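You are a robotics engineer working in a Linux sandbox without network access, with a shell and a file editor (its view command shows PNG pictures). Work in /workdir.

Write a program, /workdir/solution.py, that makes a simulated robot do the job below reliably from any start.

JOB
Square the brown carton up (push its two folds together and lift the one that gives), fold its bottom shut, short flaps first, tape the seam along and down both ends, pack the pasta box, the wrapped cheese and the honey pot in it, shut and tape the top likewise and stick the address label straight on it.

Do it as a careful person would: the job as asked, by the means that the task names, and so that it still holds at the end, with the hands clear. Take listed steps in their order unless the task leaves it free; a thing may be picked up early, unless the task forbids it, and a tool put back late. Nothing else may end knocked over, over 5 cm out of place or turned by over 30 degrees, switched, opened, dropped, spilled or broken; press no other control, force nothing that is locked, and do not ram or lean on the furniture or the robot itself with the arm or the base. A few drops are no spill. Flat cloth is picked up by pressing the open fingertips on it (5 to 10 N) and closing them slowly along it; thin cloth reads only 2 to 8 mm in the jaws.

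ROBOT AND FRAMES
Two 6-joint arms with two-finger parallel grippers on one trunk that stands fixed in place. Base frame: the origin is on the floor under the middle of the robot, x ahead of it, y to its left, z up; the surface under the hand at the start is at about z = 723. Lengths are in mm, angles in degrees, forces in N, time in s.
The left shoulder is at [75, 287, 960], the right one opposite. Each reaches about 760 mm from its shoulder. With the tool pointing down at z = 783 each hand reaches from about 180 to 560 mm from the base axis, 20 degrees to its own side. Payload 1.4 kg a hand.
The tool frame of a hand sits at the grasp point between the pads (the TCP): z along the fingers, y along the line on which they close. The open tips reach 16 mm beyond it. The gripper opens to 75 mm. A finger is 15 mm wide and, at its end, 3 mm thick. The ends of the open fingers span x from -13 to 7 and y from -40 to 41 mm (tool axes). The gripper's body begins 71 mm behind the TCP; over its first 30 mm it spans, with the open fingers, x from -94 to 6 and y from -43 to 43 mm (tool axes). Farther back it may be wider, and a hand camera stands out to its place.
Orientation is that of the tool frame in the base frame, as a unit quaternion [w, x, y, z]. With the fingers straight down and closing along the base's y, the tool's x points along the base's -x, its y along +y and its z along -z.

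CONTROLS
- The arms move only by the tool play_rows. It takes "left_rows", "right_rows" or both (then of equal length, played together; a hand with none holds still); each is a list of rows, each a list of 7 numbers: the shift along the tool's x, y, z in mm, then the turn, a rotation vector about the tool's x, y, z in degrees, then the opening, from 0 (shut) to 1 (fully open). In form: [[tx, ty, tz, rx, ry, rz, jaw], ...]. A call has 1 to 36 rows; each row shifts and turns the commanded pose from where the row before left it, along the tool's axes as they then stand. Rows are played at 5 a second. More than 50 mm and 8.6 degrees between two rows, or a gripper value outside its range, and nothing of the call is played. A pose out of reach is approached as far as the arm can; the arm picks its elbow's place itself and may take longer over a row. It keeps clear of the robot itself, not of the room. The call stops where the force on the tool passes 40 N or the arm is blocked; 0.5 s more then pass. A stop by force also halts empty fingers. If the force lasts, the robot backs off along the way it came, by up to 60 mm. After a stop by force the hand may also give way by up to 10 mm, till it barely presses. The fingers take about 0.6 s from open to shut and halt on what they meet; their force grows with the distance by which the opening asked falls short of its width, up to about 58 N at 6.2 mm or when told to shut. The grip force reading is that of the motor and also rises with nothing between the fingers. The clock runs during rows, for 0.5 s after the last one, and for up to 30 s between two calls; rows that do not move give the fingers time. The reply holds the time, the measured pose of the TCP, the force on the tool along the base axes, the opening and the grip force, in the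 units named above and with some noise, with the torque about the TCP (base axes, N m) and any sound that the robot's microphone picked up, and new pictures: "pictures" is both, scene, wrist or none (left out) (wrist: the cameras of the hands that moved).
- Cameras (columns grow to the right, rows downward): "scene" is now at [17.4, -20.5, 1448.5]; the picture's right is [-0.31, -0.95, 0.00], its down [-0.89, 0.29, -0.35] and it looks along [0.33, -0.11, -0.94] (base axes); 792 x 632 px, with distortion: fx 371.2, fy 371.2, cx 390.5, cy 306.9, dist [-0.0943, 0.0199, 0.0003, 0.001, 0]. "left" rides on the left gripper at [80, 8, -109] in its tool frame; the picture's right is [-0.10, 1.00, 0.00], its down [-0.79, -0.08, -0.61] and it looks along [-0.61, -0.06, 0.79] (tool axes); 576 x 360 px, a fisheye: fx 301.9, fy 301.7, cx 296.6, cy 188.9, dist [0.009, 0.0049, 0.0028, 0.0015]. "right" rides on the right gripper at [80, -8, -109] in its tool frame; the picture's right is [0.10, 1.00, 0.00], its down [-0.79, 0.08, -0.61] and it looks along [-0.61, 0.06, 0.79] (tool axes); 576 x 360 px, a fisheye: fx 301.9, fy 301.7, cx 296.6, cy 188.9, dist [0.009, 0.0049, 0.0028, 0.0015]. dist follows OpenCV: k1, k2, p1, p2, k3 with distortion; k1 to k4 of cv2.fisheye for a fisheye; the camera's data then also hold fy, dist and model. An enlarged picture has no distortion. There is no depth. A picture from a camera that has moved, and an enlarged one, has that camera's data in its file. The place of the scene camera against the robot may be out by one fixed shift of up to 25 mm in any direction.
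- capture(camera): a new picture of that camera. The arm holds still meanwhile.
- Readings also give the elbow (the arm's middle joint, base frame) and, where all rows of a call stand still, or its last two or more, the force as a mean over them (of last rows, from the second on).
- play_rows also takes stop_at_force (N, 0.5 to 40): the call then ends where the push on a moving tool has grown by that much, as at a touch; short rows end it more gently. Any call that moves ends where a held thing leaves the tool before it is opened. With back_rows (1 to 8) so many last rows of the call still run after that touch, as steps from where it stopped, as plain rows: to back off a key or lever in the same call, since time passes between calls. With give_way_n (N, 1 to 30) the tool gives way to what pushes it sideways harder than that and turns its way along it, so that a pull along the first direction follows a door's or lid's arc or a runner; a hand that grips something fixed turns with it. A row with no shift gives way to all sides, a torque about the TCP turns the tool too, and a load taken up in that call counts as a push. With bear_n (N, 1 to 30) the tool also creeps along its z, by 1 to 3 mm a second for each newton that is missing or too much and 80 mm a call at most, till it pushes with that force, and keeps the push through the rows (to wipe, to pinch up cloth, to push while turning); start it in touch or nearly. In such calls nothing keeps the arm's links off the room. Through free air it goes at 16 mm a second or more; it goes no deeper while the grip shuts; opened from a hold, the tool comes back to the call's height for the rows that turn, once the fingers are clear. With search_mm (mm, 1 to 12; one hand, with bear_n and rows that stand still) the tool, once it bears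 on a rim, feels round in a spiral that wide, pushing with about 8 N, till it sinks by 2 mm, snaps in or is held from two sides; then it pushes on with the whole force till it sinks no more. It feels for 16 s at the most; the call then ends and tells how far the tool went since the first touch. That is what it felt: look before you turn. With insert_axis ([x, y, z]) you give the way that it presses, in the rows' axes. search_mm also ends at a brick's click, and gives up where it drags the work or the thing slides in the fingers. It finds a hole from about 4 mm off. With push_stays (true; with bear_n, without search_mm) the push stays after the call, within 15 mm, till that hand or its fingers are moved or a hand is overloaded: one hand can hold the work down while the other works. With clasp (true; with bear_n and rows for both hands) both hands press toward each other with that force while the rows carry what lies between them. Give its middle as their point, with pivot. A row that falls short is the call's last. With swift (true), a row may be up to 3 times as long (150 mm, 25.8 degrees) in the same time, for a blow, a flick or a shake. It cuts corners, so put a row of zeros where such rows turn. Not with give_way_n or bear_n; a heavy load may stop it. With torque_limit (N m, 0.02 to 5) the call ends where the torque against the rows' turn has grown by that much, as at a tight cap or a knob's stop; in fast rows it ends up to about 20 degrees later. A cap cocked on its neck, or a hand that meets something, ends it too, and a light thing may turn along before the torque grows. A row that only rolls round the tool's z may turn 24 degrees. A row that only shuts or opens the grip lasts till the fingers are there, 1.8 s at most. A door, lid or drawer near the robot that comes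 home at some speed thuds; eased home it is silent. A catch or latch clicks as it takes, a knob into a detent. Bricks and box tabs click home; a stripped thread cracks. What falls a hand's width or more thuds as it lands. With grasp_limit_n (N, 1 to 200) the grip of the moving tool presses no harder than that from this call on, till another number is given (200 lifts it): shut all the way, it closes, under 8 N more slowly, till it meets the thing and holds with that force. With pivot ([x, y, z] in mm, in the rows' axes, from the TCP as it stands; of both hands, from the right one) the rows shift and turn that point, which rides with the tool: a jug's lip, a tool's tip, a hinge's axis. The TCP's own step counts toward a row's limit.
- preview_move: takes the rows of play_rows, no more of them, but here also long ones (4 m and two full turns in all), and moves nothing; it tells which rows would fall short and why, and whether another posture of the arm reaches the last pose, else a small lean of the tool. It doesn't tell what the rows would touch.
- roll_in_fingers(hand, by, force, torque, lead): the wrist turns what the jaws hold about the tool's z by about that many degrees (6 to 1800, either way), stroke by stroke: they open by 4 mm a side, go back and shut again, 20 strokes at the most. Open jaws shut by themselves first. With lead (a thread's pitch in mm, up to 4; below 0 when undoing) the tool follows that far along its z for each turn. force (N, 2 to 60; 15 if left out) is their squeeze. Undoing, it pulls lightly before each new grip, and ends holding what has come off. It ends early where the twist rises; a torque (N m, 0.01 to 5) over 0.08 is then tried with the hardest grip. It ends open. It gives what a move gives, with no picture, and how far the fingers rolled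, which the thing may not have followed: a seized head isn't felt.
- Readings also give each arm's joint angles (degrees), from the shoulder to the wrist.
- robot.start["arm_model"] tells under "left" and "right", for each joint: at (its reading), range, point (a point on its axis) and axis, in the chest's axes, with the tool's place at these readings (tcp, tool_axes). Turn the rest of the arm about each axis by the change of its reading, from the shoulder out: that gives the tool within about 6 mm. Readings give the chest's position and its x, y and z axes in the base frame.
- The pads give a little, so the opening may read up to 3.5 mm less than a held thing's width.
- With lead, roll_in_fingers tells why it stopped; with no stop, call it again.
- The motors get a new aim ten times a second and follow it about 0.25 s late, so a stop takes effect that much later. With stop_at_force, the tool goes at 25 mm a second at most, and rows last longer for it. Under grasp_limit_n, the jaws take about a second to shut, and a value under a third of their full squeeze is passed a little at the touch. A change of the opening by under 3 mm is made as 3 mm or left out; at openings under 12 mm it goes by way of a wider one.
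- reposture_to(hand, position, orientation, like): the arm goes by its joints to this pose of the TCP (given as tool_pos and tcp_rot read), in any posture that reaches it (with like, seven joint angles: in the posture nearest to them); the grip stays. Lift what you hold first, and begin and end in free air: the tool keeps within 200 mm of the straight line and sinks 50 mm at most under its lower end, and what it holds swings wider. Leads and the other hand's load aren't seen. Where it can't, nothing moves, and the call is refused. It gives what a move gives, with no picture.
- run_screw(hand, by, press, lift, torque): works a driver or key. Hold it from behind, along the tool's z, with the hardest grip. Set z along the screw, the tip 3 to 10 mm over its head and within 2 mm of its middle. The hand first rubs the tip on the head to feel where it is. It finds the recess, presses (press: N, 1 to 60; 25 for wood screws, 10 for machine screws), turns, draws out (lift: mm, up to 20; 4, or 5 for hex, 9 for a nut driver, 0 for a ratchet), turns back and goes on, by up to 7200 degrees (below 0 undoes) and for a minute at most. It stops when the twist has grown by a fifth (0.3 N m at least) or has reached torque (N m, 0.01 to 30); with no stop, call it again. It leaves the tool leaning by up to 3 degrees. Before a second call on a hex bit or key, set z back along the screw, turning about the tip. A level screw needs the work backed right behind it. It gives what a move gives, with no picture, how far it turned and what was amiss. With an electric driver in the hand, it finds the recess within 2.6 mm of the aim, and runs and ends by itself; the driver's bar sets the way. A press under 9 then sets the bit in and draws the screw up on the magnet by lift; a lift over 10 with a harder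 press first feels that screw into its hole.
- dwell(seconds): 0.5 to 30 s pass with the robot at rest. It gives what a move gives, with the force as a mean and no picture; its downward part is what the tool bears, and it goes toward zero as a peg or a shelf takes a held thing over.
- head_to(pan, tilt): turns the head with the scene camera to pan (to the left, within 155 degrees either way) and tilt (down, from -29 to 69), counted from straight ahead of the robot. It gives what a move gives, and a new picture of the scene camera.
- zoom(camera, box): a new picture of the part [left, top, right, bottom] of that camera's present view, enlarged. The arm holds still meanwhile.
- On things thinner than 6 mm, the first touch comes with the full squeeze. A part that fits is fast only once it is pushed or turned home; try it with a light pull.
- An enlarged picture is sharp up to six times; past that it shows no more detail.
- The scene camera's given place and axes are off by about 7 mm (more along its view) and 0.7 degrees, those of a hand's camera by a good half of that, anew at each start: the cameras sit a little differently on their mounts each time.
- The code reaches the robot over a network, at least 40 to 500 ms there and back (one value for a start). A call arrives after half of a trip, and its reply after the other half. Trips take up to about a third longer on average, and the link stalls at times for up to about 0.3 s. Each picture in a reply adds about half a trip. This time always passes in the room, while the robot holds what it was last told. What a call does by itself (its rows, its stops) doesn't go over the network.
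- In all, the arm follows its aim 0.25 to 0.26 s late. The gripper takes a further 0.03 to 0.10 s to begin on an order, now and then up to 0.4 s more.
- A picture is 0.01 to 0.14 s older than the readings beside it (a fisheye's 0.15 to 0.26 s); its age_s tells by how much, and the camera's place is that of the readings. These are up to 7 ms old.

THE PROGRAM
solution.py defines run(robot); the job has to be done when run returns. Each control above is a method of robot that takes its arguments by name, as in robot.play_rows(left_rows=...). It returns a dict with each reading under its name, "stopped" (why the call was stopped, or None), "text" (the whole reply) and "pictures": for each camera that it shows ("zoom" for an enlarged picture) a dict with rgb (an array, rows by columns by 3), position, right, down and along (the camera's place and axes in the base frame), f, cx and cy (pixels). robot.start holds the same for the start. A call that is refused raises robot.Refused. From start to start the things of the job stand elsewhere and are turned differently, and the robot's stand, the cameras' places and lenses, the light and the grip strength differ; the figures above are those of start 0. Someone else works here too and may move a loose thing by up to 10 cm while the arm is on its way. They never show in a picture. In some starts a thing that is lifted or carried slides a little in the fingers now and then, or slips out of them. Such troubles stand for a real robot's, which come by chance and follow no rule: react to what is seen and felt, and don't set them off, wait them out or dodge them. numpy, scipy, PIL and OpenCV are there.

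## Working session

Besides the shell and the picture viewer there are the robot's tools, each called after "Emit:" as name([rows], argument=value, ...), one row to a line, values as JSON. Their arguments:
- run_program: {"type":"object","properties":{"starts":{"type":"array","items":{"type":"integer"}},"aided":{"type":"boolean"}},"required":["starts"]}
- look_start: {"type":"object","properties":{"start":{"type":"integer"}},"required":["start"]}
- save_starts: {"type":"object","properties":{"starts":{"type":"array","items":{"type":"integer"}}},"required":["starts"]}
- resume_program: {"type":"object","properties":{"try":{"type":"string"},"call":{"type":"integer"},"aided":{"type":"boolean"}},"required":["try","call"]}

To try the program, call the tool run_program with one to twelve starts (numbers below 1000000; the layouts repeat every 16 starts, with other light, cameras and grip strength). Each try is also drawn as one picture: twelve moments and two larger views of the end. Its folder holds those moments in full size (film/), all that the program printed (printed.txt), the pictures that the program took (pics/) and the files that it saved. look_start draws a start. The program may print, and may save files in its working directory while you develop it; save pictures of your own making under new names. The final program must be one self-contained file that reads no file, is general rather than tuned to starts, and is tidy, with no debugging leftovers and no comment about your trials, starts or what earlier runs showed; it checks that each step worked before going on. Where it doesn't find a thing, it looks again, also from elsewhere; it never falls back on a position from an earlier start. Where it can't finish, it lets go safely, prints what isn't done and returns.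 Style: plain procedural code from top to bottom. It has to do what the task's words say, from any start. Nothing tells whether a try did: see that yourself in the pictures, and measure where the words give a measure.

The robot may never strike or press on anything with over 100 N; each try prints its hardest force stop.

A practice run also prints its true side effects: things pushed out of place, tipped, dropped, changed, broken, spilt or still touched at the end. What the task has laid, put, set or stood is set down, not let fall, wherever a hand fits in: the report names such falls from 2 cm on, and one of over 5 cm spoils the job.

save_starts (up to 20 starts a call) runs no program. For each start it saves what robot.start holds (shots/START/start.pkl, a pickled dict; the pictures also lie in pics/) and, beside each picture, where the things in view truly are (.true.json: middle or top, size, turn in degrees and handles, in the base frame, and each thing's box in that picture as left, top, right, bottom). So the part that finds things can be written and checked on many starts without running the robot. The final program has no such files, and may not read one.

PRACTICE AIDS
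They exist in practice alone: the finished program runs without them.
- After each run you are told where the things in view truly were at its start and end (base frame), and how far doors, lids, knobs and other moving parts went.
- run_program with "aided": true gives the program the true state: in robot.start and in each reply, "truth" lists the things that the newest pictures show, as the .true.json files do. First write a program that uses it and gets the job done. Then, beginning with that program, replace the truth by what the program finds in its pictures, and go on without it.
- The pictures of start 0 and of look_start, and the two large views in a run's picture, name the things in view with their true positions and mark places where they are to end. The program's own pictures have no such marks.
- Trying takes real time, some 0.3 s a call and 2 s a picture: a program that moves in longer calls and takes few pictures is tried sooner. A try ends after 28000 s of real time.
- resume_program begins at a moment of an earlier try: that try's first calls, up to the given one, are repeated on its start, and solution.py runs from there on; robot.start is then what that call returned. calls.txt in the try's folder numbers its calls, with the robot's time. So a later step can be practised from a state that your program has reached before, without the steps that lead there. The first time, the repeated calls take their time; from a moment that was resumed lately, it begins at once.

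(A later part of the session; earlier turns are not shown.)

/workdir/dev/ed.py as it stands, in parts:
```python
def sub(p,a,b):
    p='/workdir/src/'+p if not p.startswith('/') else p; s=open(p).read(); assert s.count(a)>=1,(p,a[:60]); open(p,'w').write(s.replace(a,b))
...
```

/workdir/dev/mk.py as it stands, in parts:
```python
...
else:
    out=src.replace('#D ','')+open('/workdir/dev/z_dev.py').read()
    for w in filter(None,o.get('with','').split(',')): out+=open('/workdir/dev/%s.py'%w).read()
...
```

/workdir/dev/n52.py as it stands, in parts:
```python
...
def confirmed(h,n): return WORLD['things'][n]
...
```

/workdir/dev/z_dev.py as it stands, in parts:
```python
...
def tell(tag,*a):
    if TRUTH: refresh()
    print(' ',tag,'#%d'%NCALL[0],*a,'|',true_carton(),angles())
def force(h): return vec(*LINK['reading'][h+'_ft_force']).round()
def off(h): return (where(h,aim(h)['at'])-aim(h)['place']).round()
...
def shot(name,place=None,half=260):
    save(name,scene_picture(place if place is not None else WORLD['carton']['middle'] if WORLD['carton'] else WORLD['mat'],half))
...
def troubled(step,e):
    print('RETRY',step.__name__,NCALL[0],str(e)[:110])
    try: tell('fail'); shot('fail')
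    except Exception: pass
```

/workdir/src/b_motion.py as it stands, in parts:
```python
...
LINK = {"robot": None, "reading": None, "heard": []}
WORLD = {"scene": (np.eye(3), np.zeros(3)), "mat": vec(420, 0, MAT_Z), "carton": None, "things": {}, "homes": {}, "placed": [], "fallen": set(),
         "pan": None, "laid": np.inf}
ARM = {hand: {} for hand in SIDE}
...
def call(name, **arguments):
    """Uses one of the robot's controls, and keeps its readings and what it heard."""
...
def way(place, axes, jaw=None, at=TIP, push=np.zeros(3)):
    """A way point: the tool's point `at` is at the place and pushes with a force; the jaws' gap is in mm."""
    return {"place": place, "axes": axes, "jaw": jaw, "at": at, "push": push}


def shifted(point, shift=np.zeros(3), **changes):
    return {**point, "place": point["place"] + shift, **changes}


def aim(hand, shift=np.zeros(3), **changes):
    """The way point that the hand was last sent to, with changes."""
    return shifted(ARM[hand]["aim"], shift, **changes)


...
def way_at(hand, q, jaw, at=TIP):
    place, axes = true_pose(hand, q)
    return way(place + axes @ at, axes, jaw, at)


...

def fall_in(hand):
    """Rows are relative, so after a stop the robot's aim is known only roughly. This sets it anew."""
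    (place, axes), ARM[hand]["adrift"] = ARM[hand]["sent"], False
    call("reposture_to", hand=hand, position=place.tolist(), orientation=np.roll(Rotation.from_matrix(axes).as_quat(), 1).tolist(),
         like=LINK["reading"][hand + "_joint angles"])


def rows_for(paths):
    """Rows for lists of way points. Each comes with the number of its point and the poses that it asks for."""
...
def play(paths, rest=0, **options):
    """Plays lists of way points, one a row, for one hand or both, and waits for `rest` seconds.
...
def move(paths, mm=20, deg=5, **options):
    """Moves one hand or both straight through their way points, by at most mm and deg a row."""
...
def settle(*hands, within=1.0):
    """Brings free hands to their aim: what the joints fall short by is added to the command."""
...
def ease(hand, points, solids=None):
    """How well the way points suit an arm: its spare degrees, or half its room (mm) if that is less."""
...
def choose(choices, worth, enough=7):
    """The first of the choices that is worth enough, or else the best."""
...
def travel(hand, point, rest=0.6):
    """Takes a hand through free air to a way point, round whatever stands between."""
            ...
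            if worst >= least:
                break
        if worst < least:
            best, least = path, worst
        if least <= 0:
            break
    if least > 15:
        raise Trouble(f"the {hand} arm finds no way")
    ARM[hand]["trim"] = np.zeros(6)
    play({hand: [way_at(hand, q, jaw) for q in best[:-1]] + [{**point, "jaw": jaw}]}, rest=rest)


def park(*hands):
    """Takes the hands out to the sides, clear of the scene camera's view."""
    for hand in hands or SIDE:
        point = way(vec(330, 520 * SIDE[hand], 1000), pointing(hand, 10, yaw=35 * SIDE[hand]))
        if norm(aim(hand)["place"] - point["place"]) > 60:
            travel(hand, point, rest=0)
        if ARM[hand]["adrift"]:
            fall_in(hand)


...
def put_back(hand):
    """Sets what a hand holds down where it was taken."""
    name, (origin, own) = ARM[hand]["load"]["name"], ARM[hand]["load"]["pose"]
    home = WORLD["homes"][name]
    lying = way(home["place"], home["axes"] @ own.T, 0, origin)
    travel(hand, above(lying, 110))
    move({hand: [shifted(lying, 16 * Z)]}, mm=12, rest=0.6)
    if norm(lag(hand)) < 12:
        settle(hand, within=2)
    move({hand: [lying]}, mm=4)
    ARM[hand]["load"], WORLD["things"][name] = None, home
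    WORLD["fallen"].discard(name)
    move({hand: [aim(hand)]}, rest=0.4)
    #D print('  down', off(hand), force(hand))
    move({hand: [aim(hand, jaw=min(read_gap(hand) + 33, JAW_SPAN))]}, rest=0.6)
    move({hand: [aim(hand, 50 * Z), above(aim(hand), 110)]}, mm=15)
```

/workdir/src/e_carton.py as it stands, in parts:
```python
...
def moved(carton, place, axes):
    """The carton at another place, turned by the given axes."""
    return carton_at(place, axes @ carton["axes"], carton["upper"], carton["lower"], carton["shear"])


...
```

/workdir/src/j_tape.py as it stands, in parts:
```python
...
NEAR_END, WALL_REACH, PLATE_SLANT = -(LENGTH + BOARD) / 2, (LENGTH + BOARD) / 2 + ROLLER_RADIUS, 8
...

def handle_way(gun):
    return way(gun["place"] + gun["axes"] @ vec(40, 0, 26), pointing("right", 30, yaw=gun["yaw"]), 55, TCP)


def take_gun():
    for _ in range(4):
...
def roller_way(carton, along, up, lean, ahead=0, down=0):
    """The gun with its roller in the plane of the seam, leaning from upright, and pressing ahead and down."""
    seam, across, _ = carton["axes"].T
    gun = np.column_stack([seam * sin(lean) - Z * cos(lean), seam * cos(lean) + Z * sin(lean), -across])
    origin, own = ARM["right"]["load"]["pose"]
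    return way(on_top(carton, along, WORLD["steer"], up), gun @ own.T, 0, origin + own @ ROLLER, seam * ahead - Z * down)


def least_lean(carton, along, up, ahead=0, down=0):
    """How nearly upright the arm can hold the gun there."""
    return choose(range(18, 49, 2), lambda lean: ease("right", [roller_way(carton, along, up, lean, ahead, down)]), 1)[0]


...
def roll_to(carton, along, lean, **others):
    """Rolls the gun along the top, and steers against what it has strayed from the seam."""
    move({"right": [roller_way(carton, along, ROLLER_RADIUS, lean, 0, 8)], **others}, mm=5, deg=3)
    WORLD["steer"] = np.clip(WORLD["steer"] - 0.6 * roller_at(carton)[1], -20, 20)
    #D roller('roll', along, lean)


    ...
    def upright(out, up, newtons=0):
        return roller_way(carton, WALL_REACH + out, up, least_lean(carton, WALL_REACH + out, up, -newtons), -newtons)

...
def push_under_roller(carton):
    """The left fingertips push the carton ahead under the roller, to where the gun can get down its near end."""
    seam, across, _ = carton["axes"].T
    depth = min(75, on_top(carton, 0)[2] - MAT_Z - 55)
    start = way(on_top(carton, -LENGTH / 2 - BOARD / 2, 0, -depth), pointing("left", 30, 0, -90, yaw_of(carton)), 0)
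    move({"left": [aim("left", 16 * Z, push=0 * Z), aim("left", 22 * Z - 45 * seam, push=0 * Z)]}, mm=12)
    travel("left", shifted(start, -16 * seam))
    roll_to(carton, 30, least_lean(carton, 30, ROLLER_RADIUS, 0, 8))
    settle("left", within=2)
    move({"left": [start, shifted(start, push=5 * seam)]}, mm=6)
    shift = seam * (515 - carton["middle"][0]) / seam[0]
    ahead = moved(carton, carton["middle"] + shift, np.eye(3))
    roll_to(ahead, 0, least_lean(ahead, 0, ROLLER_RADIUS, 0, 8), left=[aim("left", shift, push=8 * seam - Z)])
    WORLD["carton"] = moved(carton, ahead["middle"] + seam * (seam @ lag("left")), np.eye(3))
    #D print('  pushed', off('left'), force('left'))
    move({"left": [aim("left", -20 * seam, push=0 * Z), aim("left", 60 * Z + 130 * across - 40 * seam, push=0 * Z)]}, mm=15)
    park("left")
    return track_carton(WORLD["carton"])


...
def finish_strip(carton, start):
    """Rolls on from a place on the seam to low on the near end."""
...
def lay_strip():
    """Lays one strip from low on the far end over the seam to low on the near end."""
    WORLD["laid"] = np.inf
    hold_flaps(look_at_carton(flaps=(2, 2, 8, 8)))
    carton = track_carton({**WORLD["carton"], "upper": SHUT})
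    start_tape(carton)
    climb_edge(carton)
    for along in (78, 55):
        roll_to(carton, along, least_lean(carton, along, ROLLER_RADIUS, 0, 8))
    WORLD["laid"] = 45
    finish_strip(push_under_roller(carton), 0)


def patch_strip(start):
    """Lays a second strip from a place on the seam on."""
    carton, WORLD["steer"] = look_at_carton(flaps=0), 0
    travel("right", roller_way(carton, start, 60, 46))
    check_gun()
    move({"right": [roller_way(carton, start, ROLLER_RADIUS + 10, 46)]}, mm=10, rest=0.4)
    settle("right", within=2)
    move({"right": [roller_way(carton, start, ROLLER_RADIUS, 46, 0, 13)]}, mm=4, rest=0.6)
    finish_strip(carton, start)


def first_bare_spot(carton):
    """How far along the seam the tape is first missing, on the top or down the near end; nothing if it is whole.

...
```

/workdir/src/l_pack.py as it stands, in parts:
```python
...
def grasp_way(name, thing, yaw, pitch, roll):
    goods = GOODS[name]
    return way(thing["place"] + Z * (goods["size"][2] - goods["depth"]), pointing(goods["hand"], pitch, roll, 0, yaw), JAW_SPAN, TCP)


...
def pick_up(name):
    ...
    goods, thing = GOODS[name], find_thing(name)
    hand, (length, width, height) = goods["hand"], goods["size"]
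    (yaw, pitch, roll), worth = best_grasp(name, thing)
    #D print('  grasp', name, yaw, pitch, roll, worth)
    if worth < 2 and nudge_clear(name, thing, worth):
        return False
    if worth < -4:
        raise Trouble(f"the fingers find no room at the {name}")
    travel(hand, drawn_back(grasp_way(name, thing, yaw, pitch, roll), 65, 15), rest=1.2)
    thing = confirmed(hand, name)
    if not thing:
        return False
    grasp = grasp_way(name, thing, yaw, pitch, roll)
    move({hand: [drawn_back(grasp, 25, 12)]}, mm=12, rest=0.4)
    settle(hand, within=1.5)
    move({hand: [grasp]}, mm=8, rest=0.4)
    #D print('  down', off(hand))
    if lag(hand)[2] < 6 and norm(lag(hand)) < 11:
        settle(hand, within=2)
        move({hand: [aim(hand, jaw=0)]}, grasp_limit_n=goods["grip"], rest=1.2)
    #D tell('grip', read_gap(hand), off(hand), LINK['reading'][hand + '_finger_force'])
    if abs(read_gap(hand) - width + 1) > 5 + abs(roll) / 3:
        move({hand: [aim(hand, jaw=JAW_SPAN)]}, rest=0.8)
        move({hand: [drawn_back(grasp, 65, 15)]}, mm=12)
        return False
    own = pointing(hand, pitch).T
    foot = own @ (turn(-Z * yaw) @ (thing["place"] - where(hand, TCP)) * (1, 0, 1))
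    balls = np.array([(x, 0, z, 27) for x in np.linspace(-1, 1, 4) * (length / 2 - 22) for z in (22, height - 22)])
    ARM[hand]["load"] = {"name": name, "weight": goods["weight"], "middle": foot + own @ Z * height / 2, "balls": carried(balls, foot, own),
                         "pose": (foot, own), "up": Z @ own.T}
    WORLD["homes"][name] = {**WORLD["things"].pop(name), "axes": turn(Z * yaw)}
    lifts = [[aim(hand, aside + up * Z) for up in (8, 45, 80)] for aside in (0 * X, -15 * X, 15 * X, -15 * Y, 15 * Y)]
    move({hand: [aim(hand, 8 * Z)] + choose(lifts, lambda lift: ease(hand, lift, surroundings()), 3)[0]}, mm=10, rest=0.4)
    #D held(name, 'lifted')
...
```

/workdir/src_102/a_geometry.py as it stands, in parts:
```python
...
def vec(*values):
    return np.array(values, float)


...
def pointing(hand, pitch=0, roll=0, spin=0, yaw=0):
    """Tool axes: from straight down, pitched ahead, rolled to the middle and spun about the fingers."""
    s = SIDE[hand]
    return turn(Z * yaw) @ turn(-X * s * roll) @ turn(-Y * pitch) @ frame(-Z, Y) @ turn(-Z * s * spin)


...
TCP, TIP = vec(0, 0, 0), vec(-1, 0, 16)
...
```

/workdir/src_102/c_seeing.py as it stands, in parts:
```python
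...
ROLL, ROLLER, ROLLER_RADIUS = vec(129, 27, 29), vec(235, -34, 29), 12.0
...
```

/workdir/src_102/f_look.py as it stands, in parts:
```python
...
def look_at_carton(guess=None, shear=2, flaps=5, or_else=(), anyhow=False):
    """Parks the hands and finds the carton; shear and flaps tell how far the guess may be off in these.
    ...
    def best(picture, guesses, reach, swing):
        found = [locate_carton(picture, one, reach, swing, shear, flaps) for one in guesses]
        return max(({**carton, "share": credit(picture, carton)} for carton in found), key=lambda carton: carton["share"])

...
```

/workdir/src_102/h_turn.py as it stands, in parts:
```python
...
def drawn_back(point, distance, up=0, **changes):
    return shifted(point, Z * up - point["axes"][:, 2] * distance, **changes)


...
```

```bash
cd /workdir && python3 - <<'E'
exec(open('dev/ed.py').read())
sub('b_motion.py','''def fall_in(hand):
    """Rows are relative, so after a stop the robot's aim is known only roughly. This sets it anew."""
    (place, axes), ARM[hand]["adrift"] = ARM[hand]["sent"], False
    call("reposture_to", hand=hand, position=place.tolist(), orientation=np.roll(Rotation.from_matrix(axes).as_quat(), 1).tolist(),
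         like=LINK["reading"][hand + "_joint angles"])
''','''def fall_in(hand):
    """Rows are relative, so after a stop the robot's aim is known only roughly. This sets it anew, where the robot allows."""
    place, axes = ARM[hand]["sent"]
    with contextlib.suppress(Trouble):
        call("reposture_to", hand=hand, position=place.tolist(), orientation=np.roll(Rotation.from_matrix(axes).as_quat(), 1).tolist(),
             like=LINK["reading"][hand + "_joint angles"])
        ARM[hand]["adrift"] = False
''')
sub('b_motion.py','''    ARM[hand]["trim"] = np.zeros(6)
    play({hand: [way_at(hand, q, jaw) for q in best[:-1]] + [{**point, "jaw": jaw}]}, rest=rest)
''','''    ARM[hand]["trim"], middle = np.zeros(6), len(best) // 2
    path = [way_at(hand, q, jaw) for q in best[:-1]] + [{**point, "jaw": jaw}]
    if ARM[hand]["adrift"]:
        play({hand: path[:middle]})
        fall_in(hand)
        path = path[middle:]
    play({hand: path}, rest=rest)
''')
sub('b_motion.py','''            travel(hand, point, rest=0)
        if ARM[hand]["adrift"]:
            fall_in(hand)
''','''            travel(hand, point, rest=0)
''')
sub('b_motion.py','''    lying = way(home["place"], home["axes"] @ own.T, 0, origin)
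''','''    lying = choose([way(home["place"] + ahead * X, home["axes"] @ own.T, 0, origin) for ahead in (0, 8, 16)], lambda point: ease(hand, [point]), -1)[0]
''')
sub('j_tape.py','''def handle_way(gun):
    return way(gun["place"] + gun["axes"] @ vec(40, 0, 26), pointing("right", 30, yaw=gun["yaw"]), 55, TCP)
''','''def handle_way(gun):
    """The grasp at the front of the handle; close to the robot the hand stands more upright."""
    return choose([way(gun["place"] + gun["axes"] @ vec(along, 0, 26), pointing("right", pitch, yaw=gun["yaw"]), 55, TCP)
                   for along, pitch in ((40, 30), (42, 26), (44, 22), (45, 18))], lambda grasp: ease("right", [grasp]), 0.5)[0]
''')
sub('j_tape.py','''    shift = seam * (515 - carton["middle"][0]) / seam[0]
    ahead = moved(carton, carton["middle"] + shift, np.eye(3))
    roll_to(ahead, 0, least_lean(ahead, 0, ROLLER_RADIUS, 0, 8), left=[aim("left", shift, push=8 * seam - Z)])
''','''    ahead = choose([moved(carton, carton["middle"] + seam * (x - carton["middle"][0]) / seam[0], np.eye(3)) for x in (515, 525)],
                   lambda there: ease("right", [roller_way(there, -WALL_REACH, -56, 57, 12)]), 0)[0]
    roll_to(ahead, 0, least_lean(ahead, 0, ROLLER_RADIUS, 0, 8), left=[aim("left", ahead["middle"] - carton["middle"], push=8 * seam + Z)])
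''')
sub('j_tape.py','''    move({"left": [aim("left", 16 * Z, push=0 * Z), aim("left", 22 * Z - 45 * seam, push=0 * Z)]}, mm=12)
    travel("left", shifted(start, -16 * seam))
''','''    travel("left", shifted(start, -16 * seam))
''')
sub('j_tape.py','''    WORLD["laid"] = 45
    finish_strip(push_under_roller(carton), 0)
''','''    WORLD["laid"] = 45
    move({"left": [aim("left", 16 * Z, push=0 * Z), aim("left", 22 * Z - 45 * carton["axes"][:, 0], push=0 * Z)]}, mm=12)
    finish_strip(push_under_roller(carton), 0)
''')
sub('j_tape.py','''    carton, WORLD["steer"] = look_at_carton(flaps=0), 0
    travel(''','''    carton, WORLD["steer"] = look_at_carton(flaps=0), 0
    too_near = carton["middle"][0] < 490
    start = max(start, 70) if too_near else start
    travel(''')
sub('j_tape.py','''mm=4, rest=0.6)
    finish_strip(carton, start)
''','''mm=4, rest=0.6)
    if too_near:
        roll_to(carton, 45, 36)
        carton, start = push_under_roller(carton), 0
    finish_strip(carton, start)
''')
sub('l_pack.py','''    travel(hand, drawn_back(grasp_way(name, thing, yaw, pitch, roll), 65, 15), rest=1.2)
    thing = confirmed(hand, name)
    if not thing:
        return False
    grasp = grasp_way(name, thing, yaw, pitch, roll)
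    move({hand: [drawn_back(grasp, 25, 12)]}, mm=12, rest=0.4)
    settle(hand, within=1.5)
    move(''','''    over = drawn_back(grasp_way(name, thing, yaw, pitch, roll), 65, 15)
    travel(hand, over, rest=1.2)
    thing = confirmed(hand, name)
    if not thing:
        return False
    grasp = grasp_way(name, thing, yaw, pitch, roll)
    move({hand: [drawn_back(grasp, 25, 12)]}, mm=12, rest=0.4)
    settle(hand, within=1.5)
    if not confirmed(hand, name):
        move({hand: [over]}, mm=12)
        return False
    move(''')
sub('l_pack.py','''        move({hand: [drawn_back(grasp, 65, 15)]}, mm=12)
        return False
    own''','''        move({hand: [over]}, mm=12)
        return False
    own''')
sub('/workdir/dev/z_dev.py',"try: tell('fail'); shot('fail')","try: tell('fail',off('left'),off('right'),force('left'),force('right')); shot('fail')")
E
head -30 src/a_geometry.py
```

```text
"""Squares up, shuts, tapes, packs and labels a carton with two arms.

Lengths are in mm, angles in degrees and forces in N. All places are in the frame in which the
scene camera and both arms are brought to agree at the start; it lies close to the base frame.
"""
import itertools
import re

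import cv2
import numpy as np
from scipy.optimize import least_squares
from scipy.spatial.transform import Rotation

X, Y, Z = np.eye(3)
SIDE = {"left": 1, "right": -1}
OTHER = {"left": "right", "right": "left"}
TABLE_Z, MAT_Z = 720.0, 723.0


class Trouble(Exception):
    """A step did not go as it should."""


class Slip(Trouble):
    """A held thing has left the fingers."""


# ---------------------------------------------------------------- geometry

def vec(*values):
```

```bash
cd /workdir && head -30 src/a_geometry.py && cat src/b_motion.py
```

```text
"""Squares up, shuts, tapes, packs and labels a carton with two arms.

Lengths are in mm, angles in degrees and forces in N. All places are in the frame in which the
scene camera and both arms are brought to agree at the start; it lies close to the base frame.
"""
import itertools
import re

import cv2
import numpy as np
from scipy.optimize import least_squares
from scipy.spatial.transform import Rotation

X, Y, Z = np.eye(3)
SIDE = {"left": 1, "right": -1}
OTHER = {"left": "right", "right": "left"}
TABLE_Z, MAT_Z = 720.0, 723.0


class Trouble(Exception):
    """A step did not go as it should."""


class Slip(Trouble):
    """A held thing has left the fingers."""


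# ---------------------------------------------------------------- geometry

def vec(*values):
# ---------------------------------------------------------------- moving

LINK = {"robot": None, "reading": None, "heard": []}
WORLD = {"scene": (np.eye(3), np.zeros(3)), "mat": vec(420, 0, MAT_Z), "carton": None, "things": {}, "homes": {}, "placed": [], "fallen": set(),
         "pan": None, "laid": np.inf}
ARM = {hand: {} for hand in SIDE}
MOST_LEAD = 108.0


def call(name, **arguments):
    """Uses one of the robot's controls, and keeps its readings and what it heard."""
    try:
        reply = getattr(LINK["robot"], name)(**arguments)
    except LINK["robot"].Refused as refusal:
        raise Trouble(f"{name} was refused: {refusal}")
    if "left_tool_pos" in reply:
        LINK["reading"] = reply
    for line in reply["text"].splitlines():
        if line.startswith("heard:"):
            LINK["heard"] += [sound.strip() for sound in line[6:].split(",")]
    return reply


def read_pose(hand):
    w, x, y, z = LINK["reading"][hand + "_tcp_rot"]
    return vec(*LINK["reading"][hand + "_tool_pos"]), Rotation.from_quat([x, y, z, w]).as_matrix()


def read_joints(hand):
    return joints_for(hand, *read_pose(hand))


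def read_gap(hand):
    return LINK["reading"][hand + "_finger_gap"]


def true_pose(hand, q, errors=None):
    """Where the tool is when the joints read q. Errors: six of the joints, then shift and tilt of the root."""
    errors = ARM[hand]["errors"] if errors is None else errors
    place, axes = chain(hand, q + errors[:6])[:2]
    tilt = turn(vec(*errors[9:11], 0))
    return ROOT[hand] + errors[6:9] + tilt @ (place - ROOT[hand]), tilt @ axes


def pose_of(hand):
    return true_pose(hand, read_joints(hand))


def where(hand, at=TIP):
    place, axes = pose_of(hand)
    return place + axes @ at


def way(place, axes, jaw=None, at=TIP, push=np.zeros(3)):
    """A way point: the tool's point `at` is at the place and pushes with a force; the jaws' gap is in mm."""
    return {"place": place, "axes": axes, "jaw": jaw, "at": at, "push": push}


def shifted(point, shift=np.zeros(3), **changes):
    return {**point, "place": point["place"] + shift, **changes}


def aim(hand, shift=np.zeros(3), **changes):
    """The way point that the hand was last sent to, with changes."""
    return shifted(ARM[hand]["aim"], shift, **changes)


def joints_at(hand, point):
    """What the joints read at a way point."""
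    errors = ARM[hand]["errors"]
    untilt = turn(vec(*errors[9:11], 0)).T
    place = point["place"] - point["axes"] @ point["at"] - ROOT[hand] - errors[6:9]
    return joints_for(hand, ROOT[hand] + untilt @ place, untilt @ point["axes"]) - errors[:6]


def way_at(hand, q, jaw, at=TIP):
    place, axes = true_pose(hand, q)
    return way(place + axes @ at, axes, jaw, at)


def led_joints(hand, point):
    """The joint angles that bring the soft arm to a way point: they lead by what each joint bears, as far as the robot allows."""
    q, load = joints_at(hand, point), ARM[hand]["load"]
    torque = levers(hand, q, point["at"]) @ point["push"]
    if load:
        torque += levers(hand, q, load["middle"]) @ Z * load["weight"]
    give = torque / 1000 / STIFFNESS
    return q + np.degrees(give) * MOST_LEAD / max(norm(give @ levers(hand, q, TCP)), MOST_LEAD)


def command_for(hand, point):
    """The joint angles to ask for; where the wrist is at a limit, the point keeps its place and the tool leans."""
    wanted = led_joints(hand, point) + ARM[hand]["trim"]
    q = np.clip(wanted, LOWEST + 0.7, HIGHEST - 0.7)
    lever = levers(hand, q, point["at"])
    q[:3] += np.linalg.lstsq(lever[:3].T, (wanted - q) @ lever, rcond=0.05)[0]
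    return q


def take_over(hand):
    """Goes on from where the hand is, as the robot does at the start and after a stop."""
    arm = ARM[hand]
    arm.update(sent=read_pose(hand), aim=way_at(hand, read_joints(hand), arm["aim"]["jaw"], arm["aim"]["at"]), adrift=True)


def fall_short(hand, mm, deg):
    """Goes on from the nearest pose in reach, as the robot does; it lies by so much from the pose asked for."""
    place, axes = ARM[hand]["sent"]
    near_place, near_axes = chain(hand, read_joints(hand) + command_for(hand, aim(hand)) - joints_at(hand, aim(hand)))[:2]
    ARM[hand].update(sent=(place + mm * unit(near_place - place), axes @ turn(deg * unit(turn_of(axes.T @ near_axes)))), adrift=True)


def fall_in(hand):
    """Rows are relative, so after a stop the robot's aim is known only roughly. This sets it anew, where the robot allows."""
    place, axes = ARM[hand]["sent"]
    with contextlib.suppress(Trouble):
        call("reposture_to", hand=hand, position=place.tolist(), orientation=np.roll(Rotation.from_matrix(axes).as_quat(), 1).tolist(),
             like=LINK["reading"][hand + "_joint angles"])
        ARM[hand]["adrift"] = False


def rows_for(paths):
    """Rows for lists of way points. Each comes with the number of its point and the poses that it asks for."""
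    poses = {hand: ARM[hand]["sent"] for hand in paths}
    for index, points in enumerate(zip(*paths.values())):
        goals = {hand: chain(hand, command_for(hand, point))[:2] for hand, point in zip(paths, points)}
        steps = {hand: (goals[hand][0] - place, turn_of(axes.T @ goals[hand][1])) for hand, (place, axes) in poses.items()}
        parts = int(max(max(norm(shift) / 48, norm(twist) / 8.3) for shift, twist in steps.values())) + 1
        for _ in range(parts):
            row = {}
            for (hand, (shift, twist)), point in zip(steps.items(), points):
                place, axes = poses[hand]
                row[hand] = [*map(float, axes.T @ shift / parts), *map(float, twist / parts), float(np.clip(point["jaw"] / JAW_SPAN, 0, 1))]
                poses = {**poses, hand: (place + shift / parts, axes @ turn(twist / parts))}
            yield row, index, poses


def play(paths, rest=0, **options):
    """Plays lists of way points, one a row, for one hand or both, and waits for `rest` seconds.

    It passes over a point that is just out of reach, and goes on if a thing has only shifted in the fingers.
    """
    paths = {hand: points + points[-1:] * round(5 * rest) for hand, points in paths.items()}
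    while all(paths.values()):
        rows = list(itertools.islice(rows_for(paths), 36))
        reply = call("play_rows", **{hand + "_rows": [row[hand] for row, _, _ in rows] for hand in paths}, **options)
        loose = re.search(r"row (\d+) \((left|right) hand\): the held thing left", reply["text"])
        short = re.findall(r"(left|right) hand out of reach, [^:]*: row (\d+) .*?short by ([\d.]+) mm and ([\d.]+)", reply["text"])
        _, done, poses = rows[min(int(loose[1] if loose else short[0][1] if short else 36), len(rows)) - 1]
        for hand in paths:
            ARM[hand].update(sent=poses[hand], aim=paths[hand][done])
            if reply["stopped"]:
                take_over(hand)
        for hand, _, mm, deg in [] if reply["stopped"] else short:
            fall_short(hand, float(mm), float(deg))
        if loose:
            wait(1.5)
            if read_gap(loose[2]) < 0.3:
                raise Slip(f"the {loose[2]} hand has lost its hold")
        elif reply["stopped"] or any(float(one[2]) > 20 for one in short):
            raise Trouble(reply["stopped"] or "a pose was out of reach")
        for hand in paths:
            ARM[hand]["aim"] = paths[hand][done]
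        passed = not loose and bool(short or len(rows) < 36)
        paths = {hand: points[done + passed:] for hand, points in paths.items()}


def move(paths, mm=20, deg=5, **options):
    """Moves one hand or both straight through their way points, by at most mm and deg a row."""
    last = {hand: ARM[hand]["aim"] for hand in paths}
    fine = {hand: [] for hand in paths}
    for together in zip(*paths.values()):
        legs = {}
        for hand, b in zip(paths, together):
            a = last[hand]
            a = shifted(a, a["axes"] @ (b["at"] - a["at"]), at=b["at"])
            last[hand] = b = {**b, "jaw": a["jaw"] if b["jaw"] is None else b["jaw"]}
            legs[hand] = a, b, turn_of(a["axes"].T @ b["axes"])
        count = max(max((norm(b["place"] - a["place"]) + 2 * norm(b["push"] - a["push"])) / mm, norm(twist) / deg)
                    for a, b, twist in legs.values())
        for t in np.linspace(0, 1, int(count + 2 - 1e-6) if count > 1 else 2)[1:]:
            for hand, (a, b, twist) in legs.items():
                blend = {key: a[key] + (b[key] - a[key]) * t for key in ("place", "jaw", "push")}
                fine[hand].append({**b, **blend, "axes": a["axes"] @ turn(twist * t)})
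    play(fine, **options)


def wait(seconds):
    while seconds > 0:
        call("dwell", seconds=float(np.clip(seconds, 0.5, 30)))
        seconds -= 30


def lag(hand):
    """How far a hand is from its aim."""
    return where(hand, aim(hand)["at"]) - aim(hand)["place"]


def settle(*hands, within=1.0):
    """Brings free hands to their aim: what the joints fall short by is added to the command."""
    for _ in range(4):
        if all(norm(lag(hand)) < within for hand in hands):
            return
        for hand in hands:
            short = joints_at(hand, aim(hand)) - read_joints(hand)
            ARM[hand]["trim"] = np.clip(ARM[hand]["trim"] + 0.8 * short, -6, 6)
        play({hand: [aim(hand)] for hand in hands}, rest=0.6)


def body_balls(hand, q, jaw, loaded=True):
    """Balls that fill the hand, what it holds and the arm."""
    own = [hand_balls(hand, jaw)] + ([ARM[hand]["load"]["balls"]] if loaded and ARM[hand]["load"] else [])
    return np.vstack([carried(np.vstack(own), *true_pose(hand, q)), arm_balls(hand, q)])


def surroundings(but=None):
    """The things beside the mat as solids; whatever stands behind the mat counts as one wall that leans back."""
    x, y, _ = WORLD["mat"]
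    solids = [block((near + back, -700, 0), (1200, left, top)) for back, top in ((0, 850), (30, 1000))
              for near, left in ((max(x + 180, 605), min(y, x - 410) + 10), (x + 180, y - 100))]
    return solids + [solid for name, thing in WORLD["things"].items() if name != but for solid in thing["solids"]]


def carton_solids():
    return list(boards(WORLD["carton"]).values()) if WORLD["carton"] else []


def obstacles():
    """All that a hand on its way keeps clear of. Till the things are found, the table counts as higher."""
    table = block((WORLD["mat"][0] - 185, -700, 0), (1200, 900, MAT_Z if WORLD["things"] else 800))
    return [table, HEAD] + surroundings() + carton_solids()


def ease(hand, points, solids=None):
    """How well the way points suit an arm: its spare degrees, or half its room (mm) if that is less."""
    least = np.inf
    for point in points:
        least = min(least, spare(hand, led_joints(hand, point)))
        if solids and least > -10:
            least = min(least, gap_to_solids(body_balls(hand, joints_at(hand, point), point["jaw"] or 0), solids) / 2)
    return least


def choose(choices, worth, enough=7):
    """The first of the choices that is worth enough, or else the best."""
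    best, most = None, -np.inf
    for choice in choices:
        value = worth(choice)
        if value > most:
            best, most = choice, value
        if most >= enough:
            break
    return best, most


def room_for(hand, jaw):
    """A function that tells how much room (mm) the arm has at given joint angles."""
    solids, other = obstacles(), OTHER[hand]
    other_arm = body_balls(other, read_joints(other), read_gap(other))

    def room(q):
        balls = body_balls(hand, q, jaw)
        return min(gap_to_solids(balls, solids), gap_to_balls(balls, other_arm) - 15, 20 + 4 * spare(hand, q))
    return room


def route(hand, corners, pace):
    """Joint angles, one set a row, that ease from corner to corner."""
    path = []
    for a, b in zip(corners, corners[1:]):
        poses = [chain(hand, q)[:2] for q in np.linspace(a, b, 5)]
        length = sum(max(norm(p1 - p0) / 36, norm(turn_of(r0.T @ r1)) / 6.5) for (p0, r0), (p1, r1) in zip(poses, poses[1:]))
        t = np.linspace(0, 1, int(1.25 * length / pace) + 3)[1:]
        path += list(a + np.outer(t - 0.3 * np.sin(2 * np.pi * t) / (2 * np.pi), b - a))
    return path


def travel(hand, point, rest=0.6):
    """Takes a hand through free air to a way point, round whatever stands between."""
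    jaw = aim(hand)["jaw"] if point["jaw"] is None else point["jaw"]
    start, end = (np.clip(joints_at(hand, p), LOWEST, HIGHEST) for p in (aim(hand), point))
    room = room_for(hand, max(jaw, read_gap(hand)))
    ends = [(chain(hand, q)[0], room(q)) for q in (start, end)]
    load = ARM[hand]["load"]

    def lack(q):
        place, axes = chain(hand, q)[:2]
        wanted = min(22, *(there - 3 + 0.15 * norm(place - end_place) for end_place, there in ends))
        lean = np.degrees(np.arccos(np.clip(axes[2] @ load["up"], -1, 1))) - 40 if load and "up" in load else 0
        return max(wanted - room(q), lean)

    dice = np.random.default_rng(0)
    best, least = None, np.inf
    for attempt in range(600):
        stops = np.linspace(start, end, 2 + (attempt > 0) + (attempt > 150))
        stops[1:-1] += dice.normal(size=stops[1:-1].shape) * min(6 + attempt / 5, 30)
        path = route(hand, stops, 0.65 if load else 1)
        worst = 0
        for k in dice.permutation(len(path)):
            worst = max(worst, lack(path[k]))
            if worst >= least:
                break
        if worst < least:
            best, least = path, worst
        if least <= 0:
            break
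    if least > 15:
        raise Trouble(f"the {hand} arm finds no way")
    ARM[hand]["trim"], middle = np.zeros(6), len(best) // 2
    path = [way_at(hand, q, jaw) for q in best[:-1]] + [{**point, "jaw": jaw}]
    if ARM[hand]["adrift"]:
        play({hand: path[:middle]})
        fall_in(hand)
        path = path[middle:]
    play({hand: path}, rest=rest)


def park(*hands):
    """Takes the hands out to the sides, clear of the scene camera's view."""
    for hand in hands or SIDE:
        point = way(vec(330, 520 * SIDE[hand], 1000), pointing(hand, 10, yaw=35 * SIDE[hand]))
        if norm(aim(hand)["place"] - point["place"]) > 60:
            travel(hand, point, rest=0)


def above(point, up):
    """A way point above another; close to the robot it lies a little ahead, too."""
    return shifted(point, up * Z + X * np.clip(380 - (point["place"] - point["axes"] @ point["at"])[0], 0, 25))


def put_back(hand):
    """Sets what a hand holds down where it was taken."""
    name, (origin, own) = ARM[hand]["load"]["name"], ARM[hand]["load"]["pose"]
    home = WORLD["homes"][name]
    lying = choose([way(home["place"] + ahead * X, home["axes"] @ own.T, 0, origin) for ahead in (0, 8, 16)], lambda point: ease(hand, [point]), -1)[0]
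    travel(hand, above(lying, 110))
    move({hand: [shifted(lying, 16 * Z)]}, mm=12, rest=0.6)
    if norm(lag(hand)) < 12:
        settle(hand, within=2)
    move({hand: [lying]}, mm=4)
    ARM[hand]["load"], WORLD["things"][name] = None, home
    WORLD["fallen"].discard(name)
    move({hand: [aim(hand)]}, rest=0.4)
    #D print('  down', off(hand), force(hand))
    move({hand: [aim(hand, jaw=min(read_gap(hand) + 33, JAW_SPAN))]}, rest=0.6)
    move({hand: [aim(hand, 50 * Z), above(aim(hand), 110)]}, mm=15)
```

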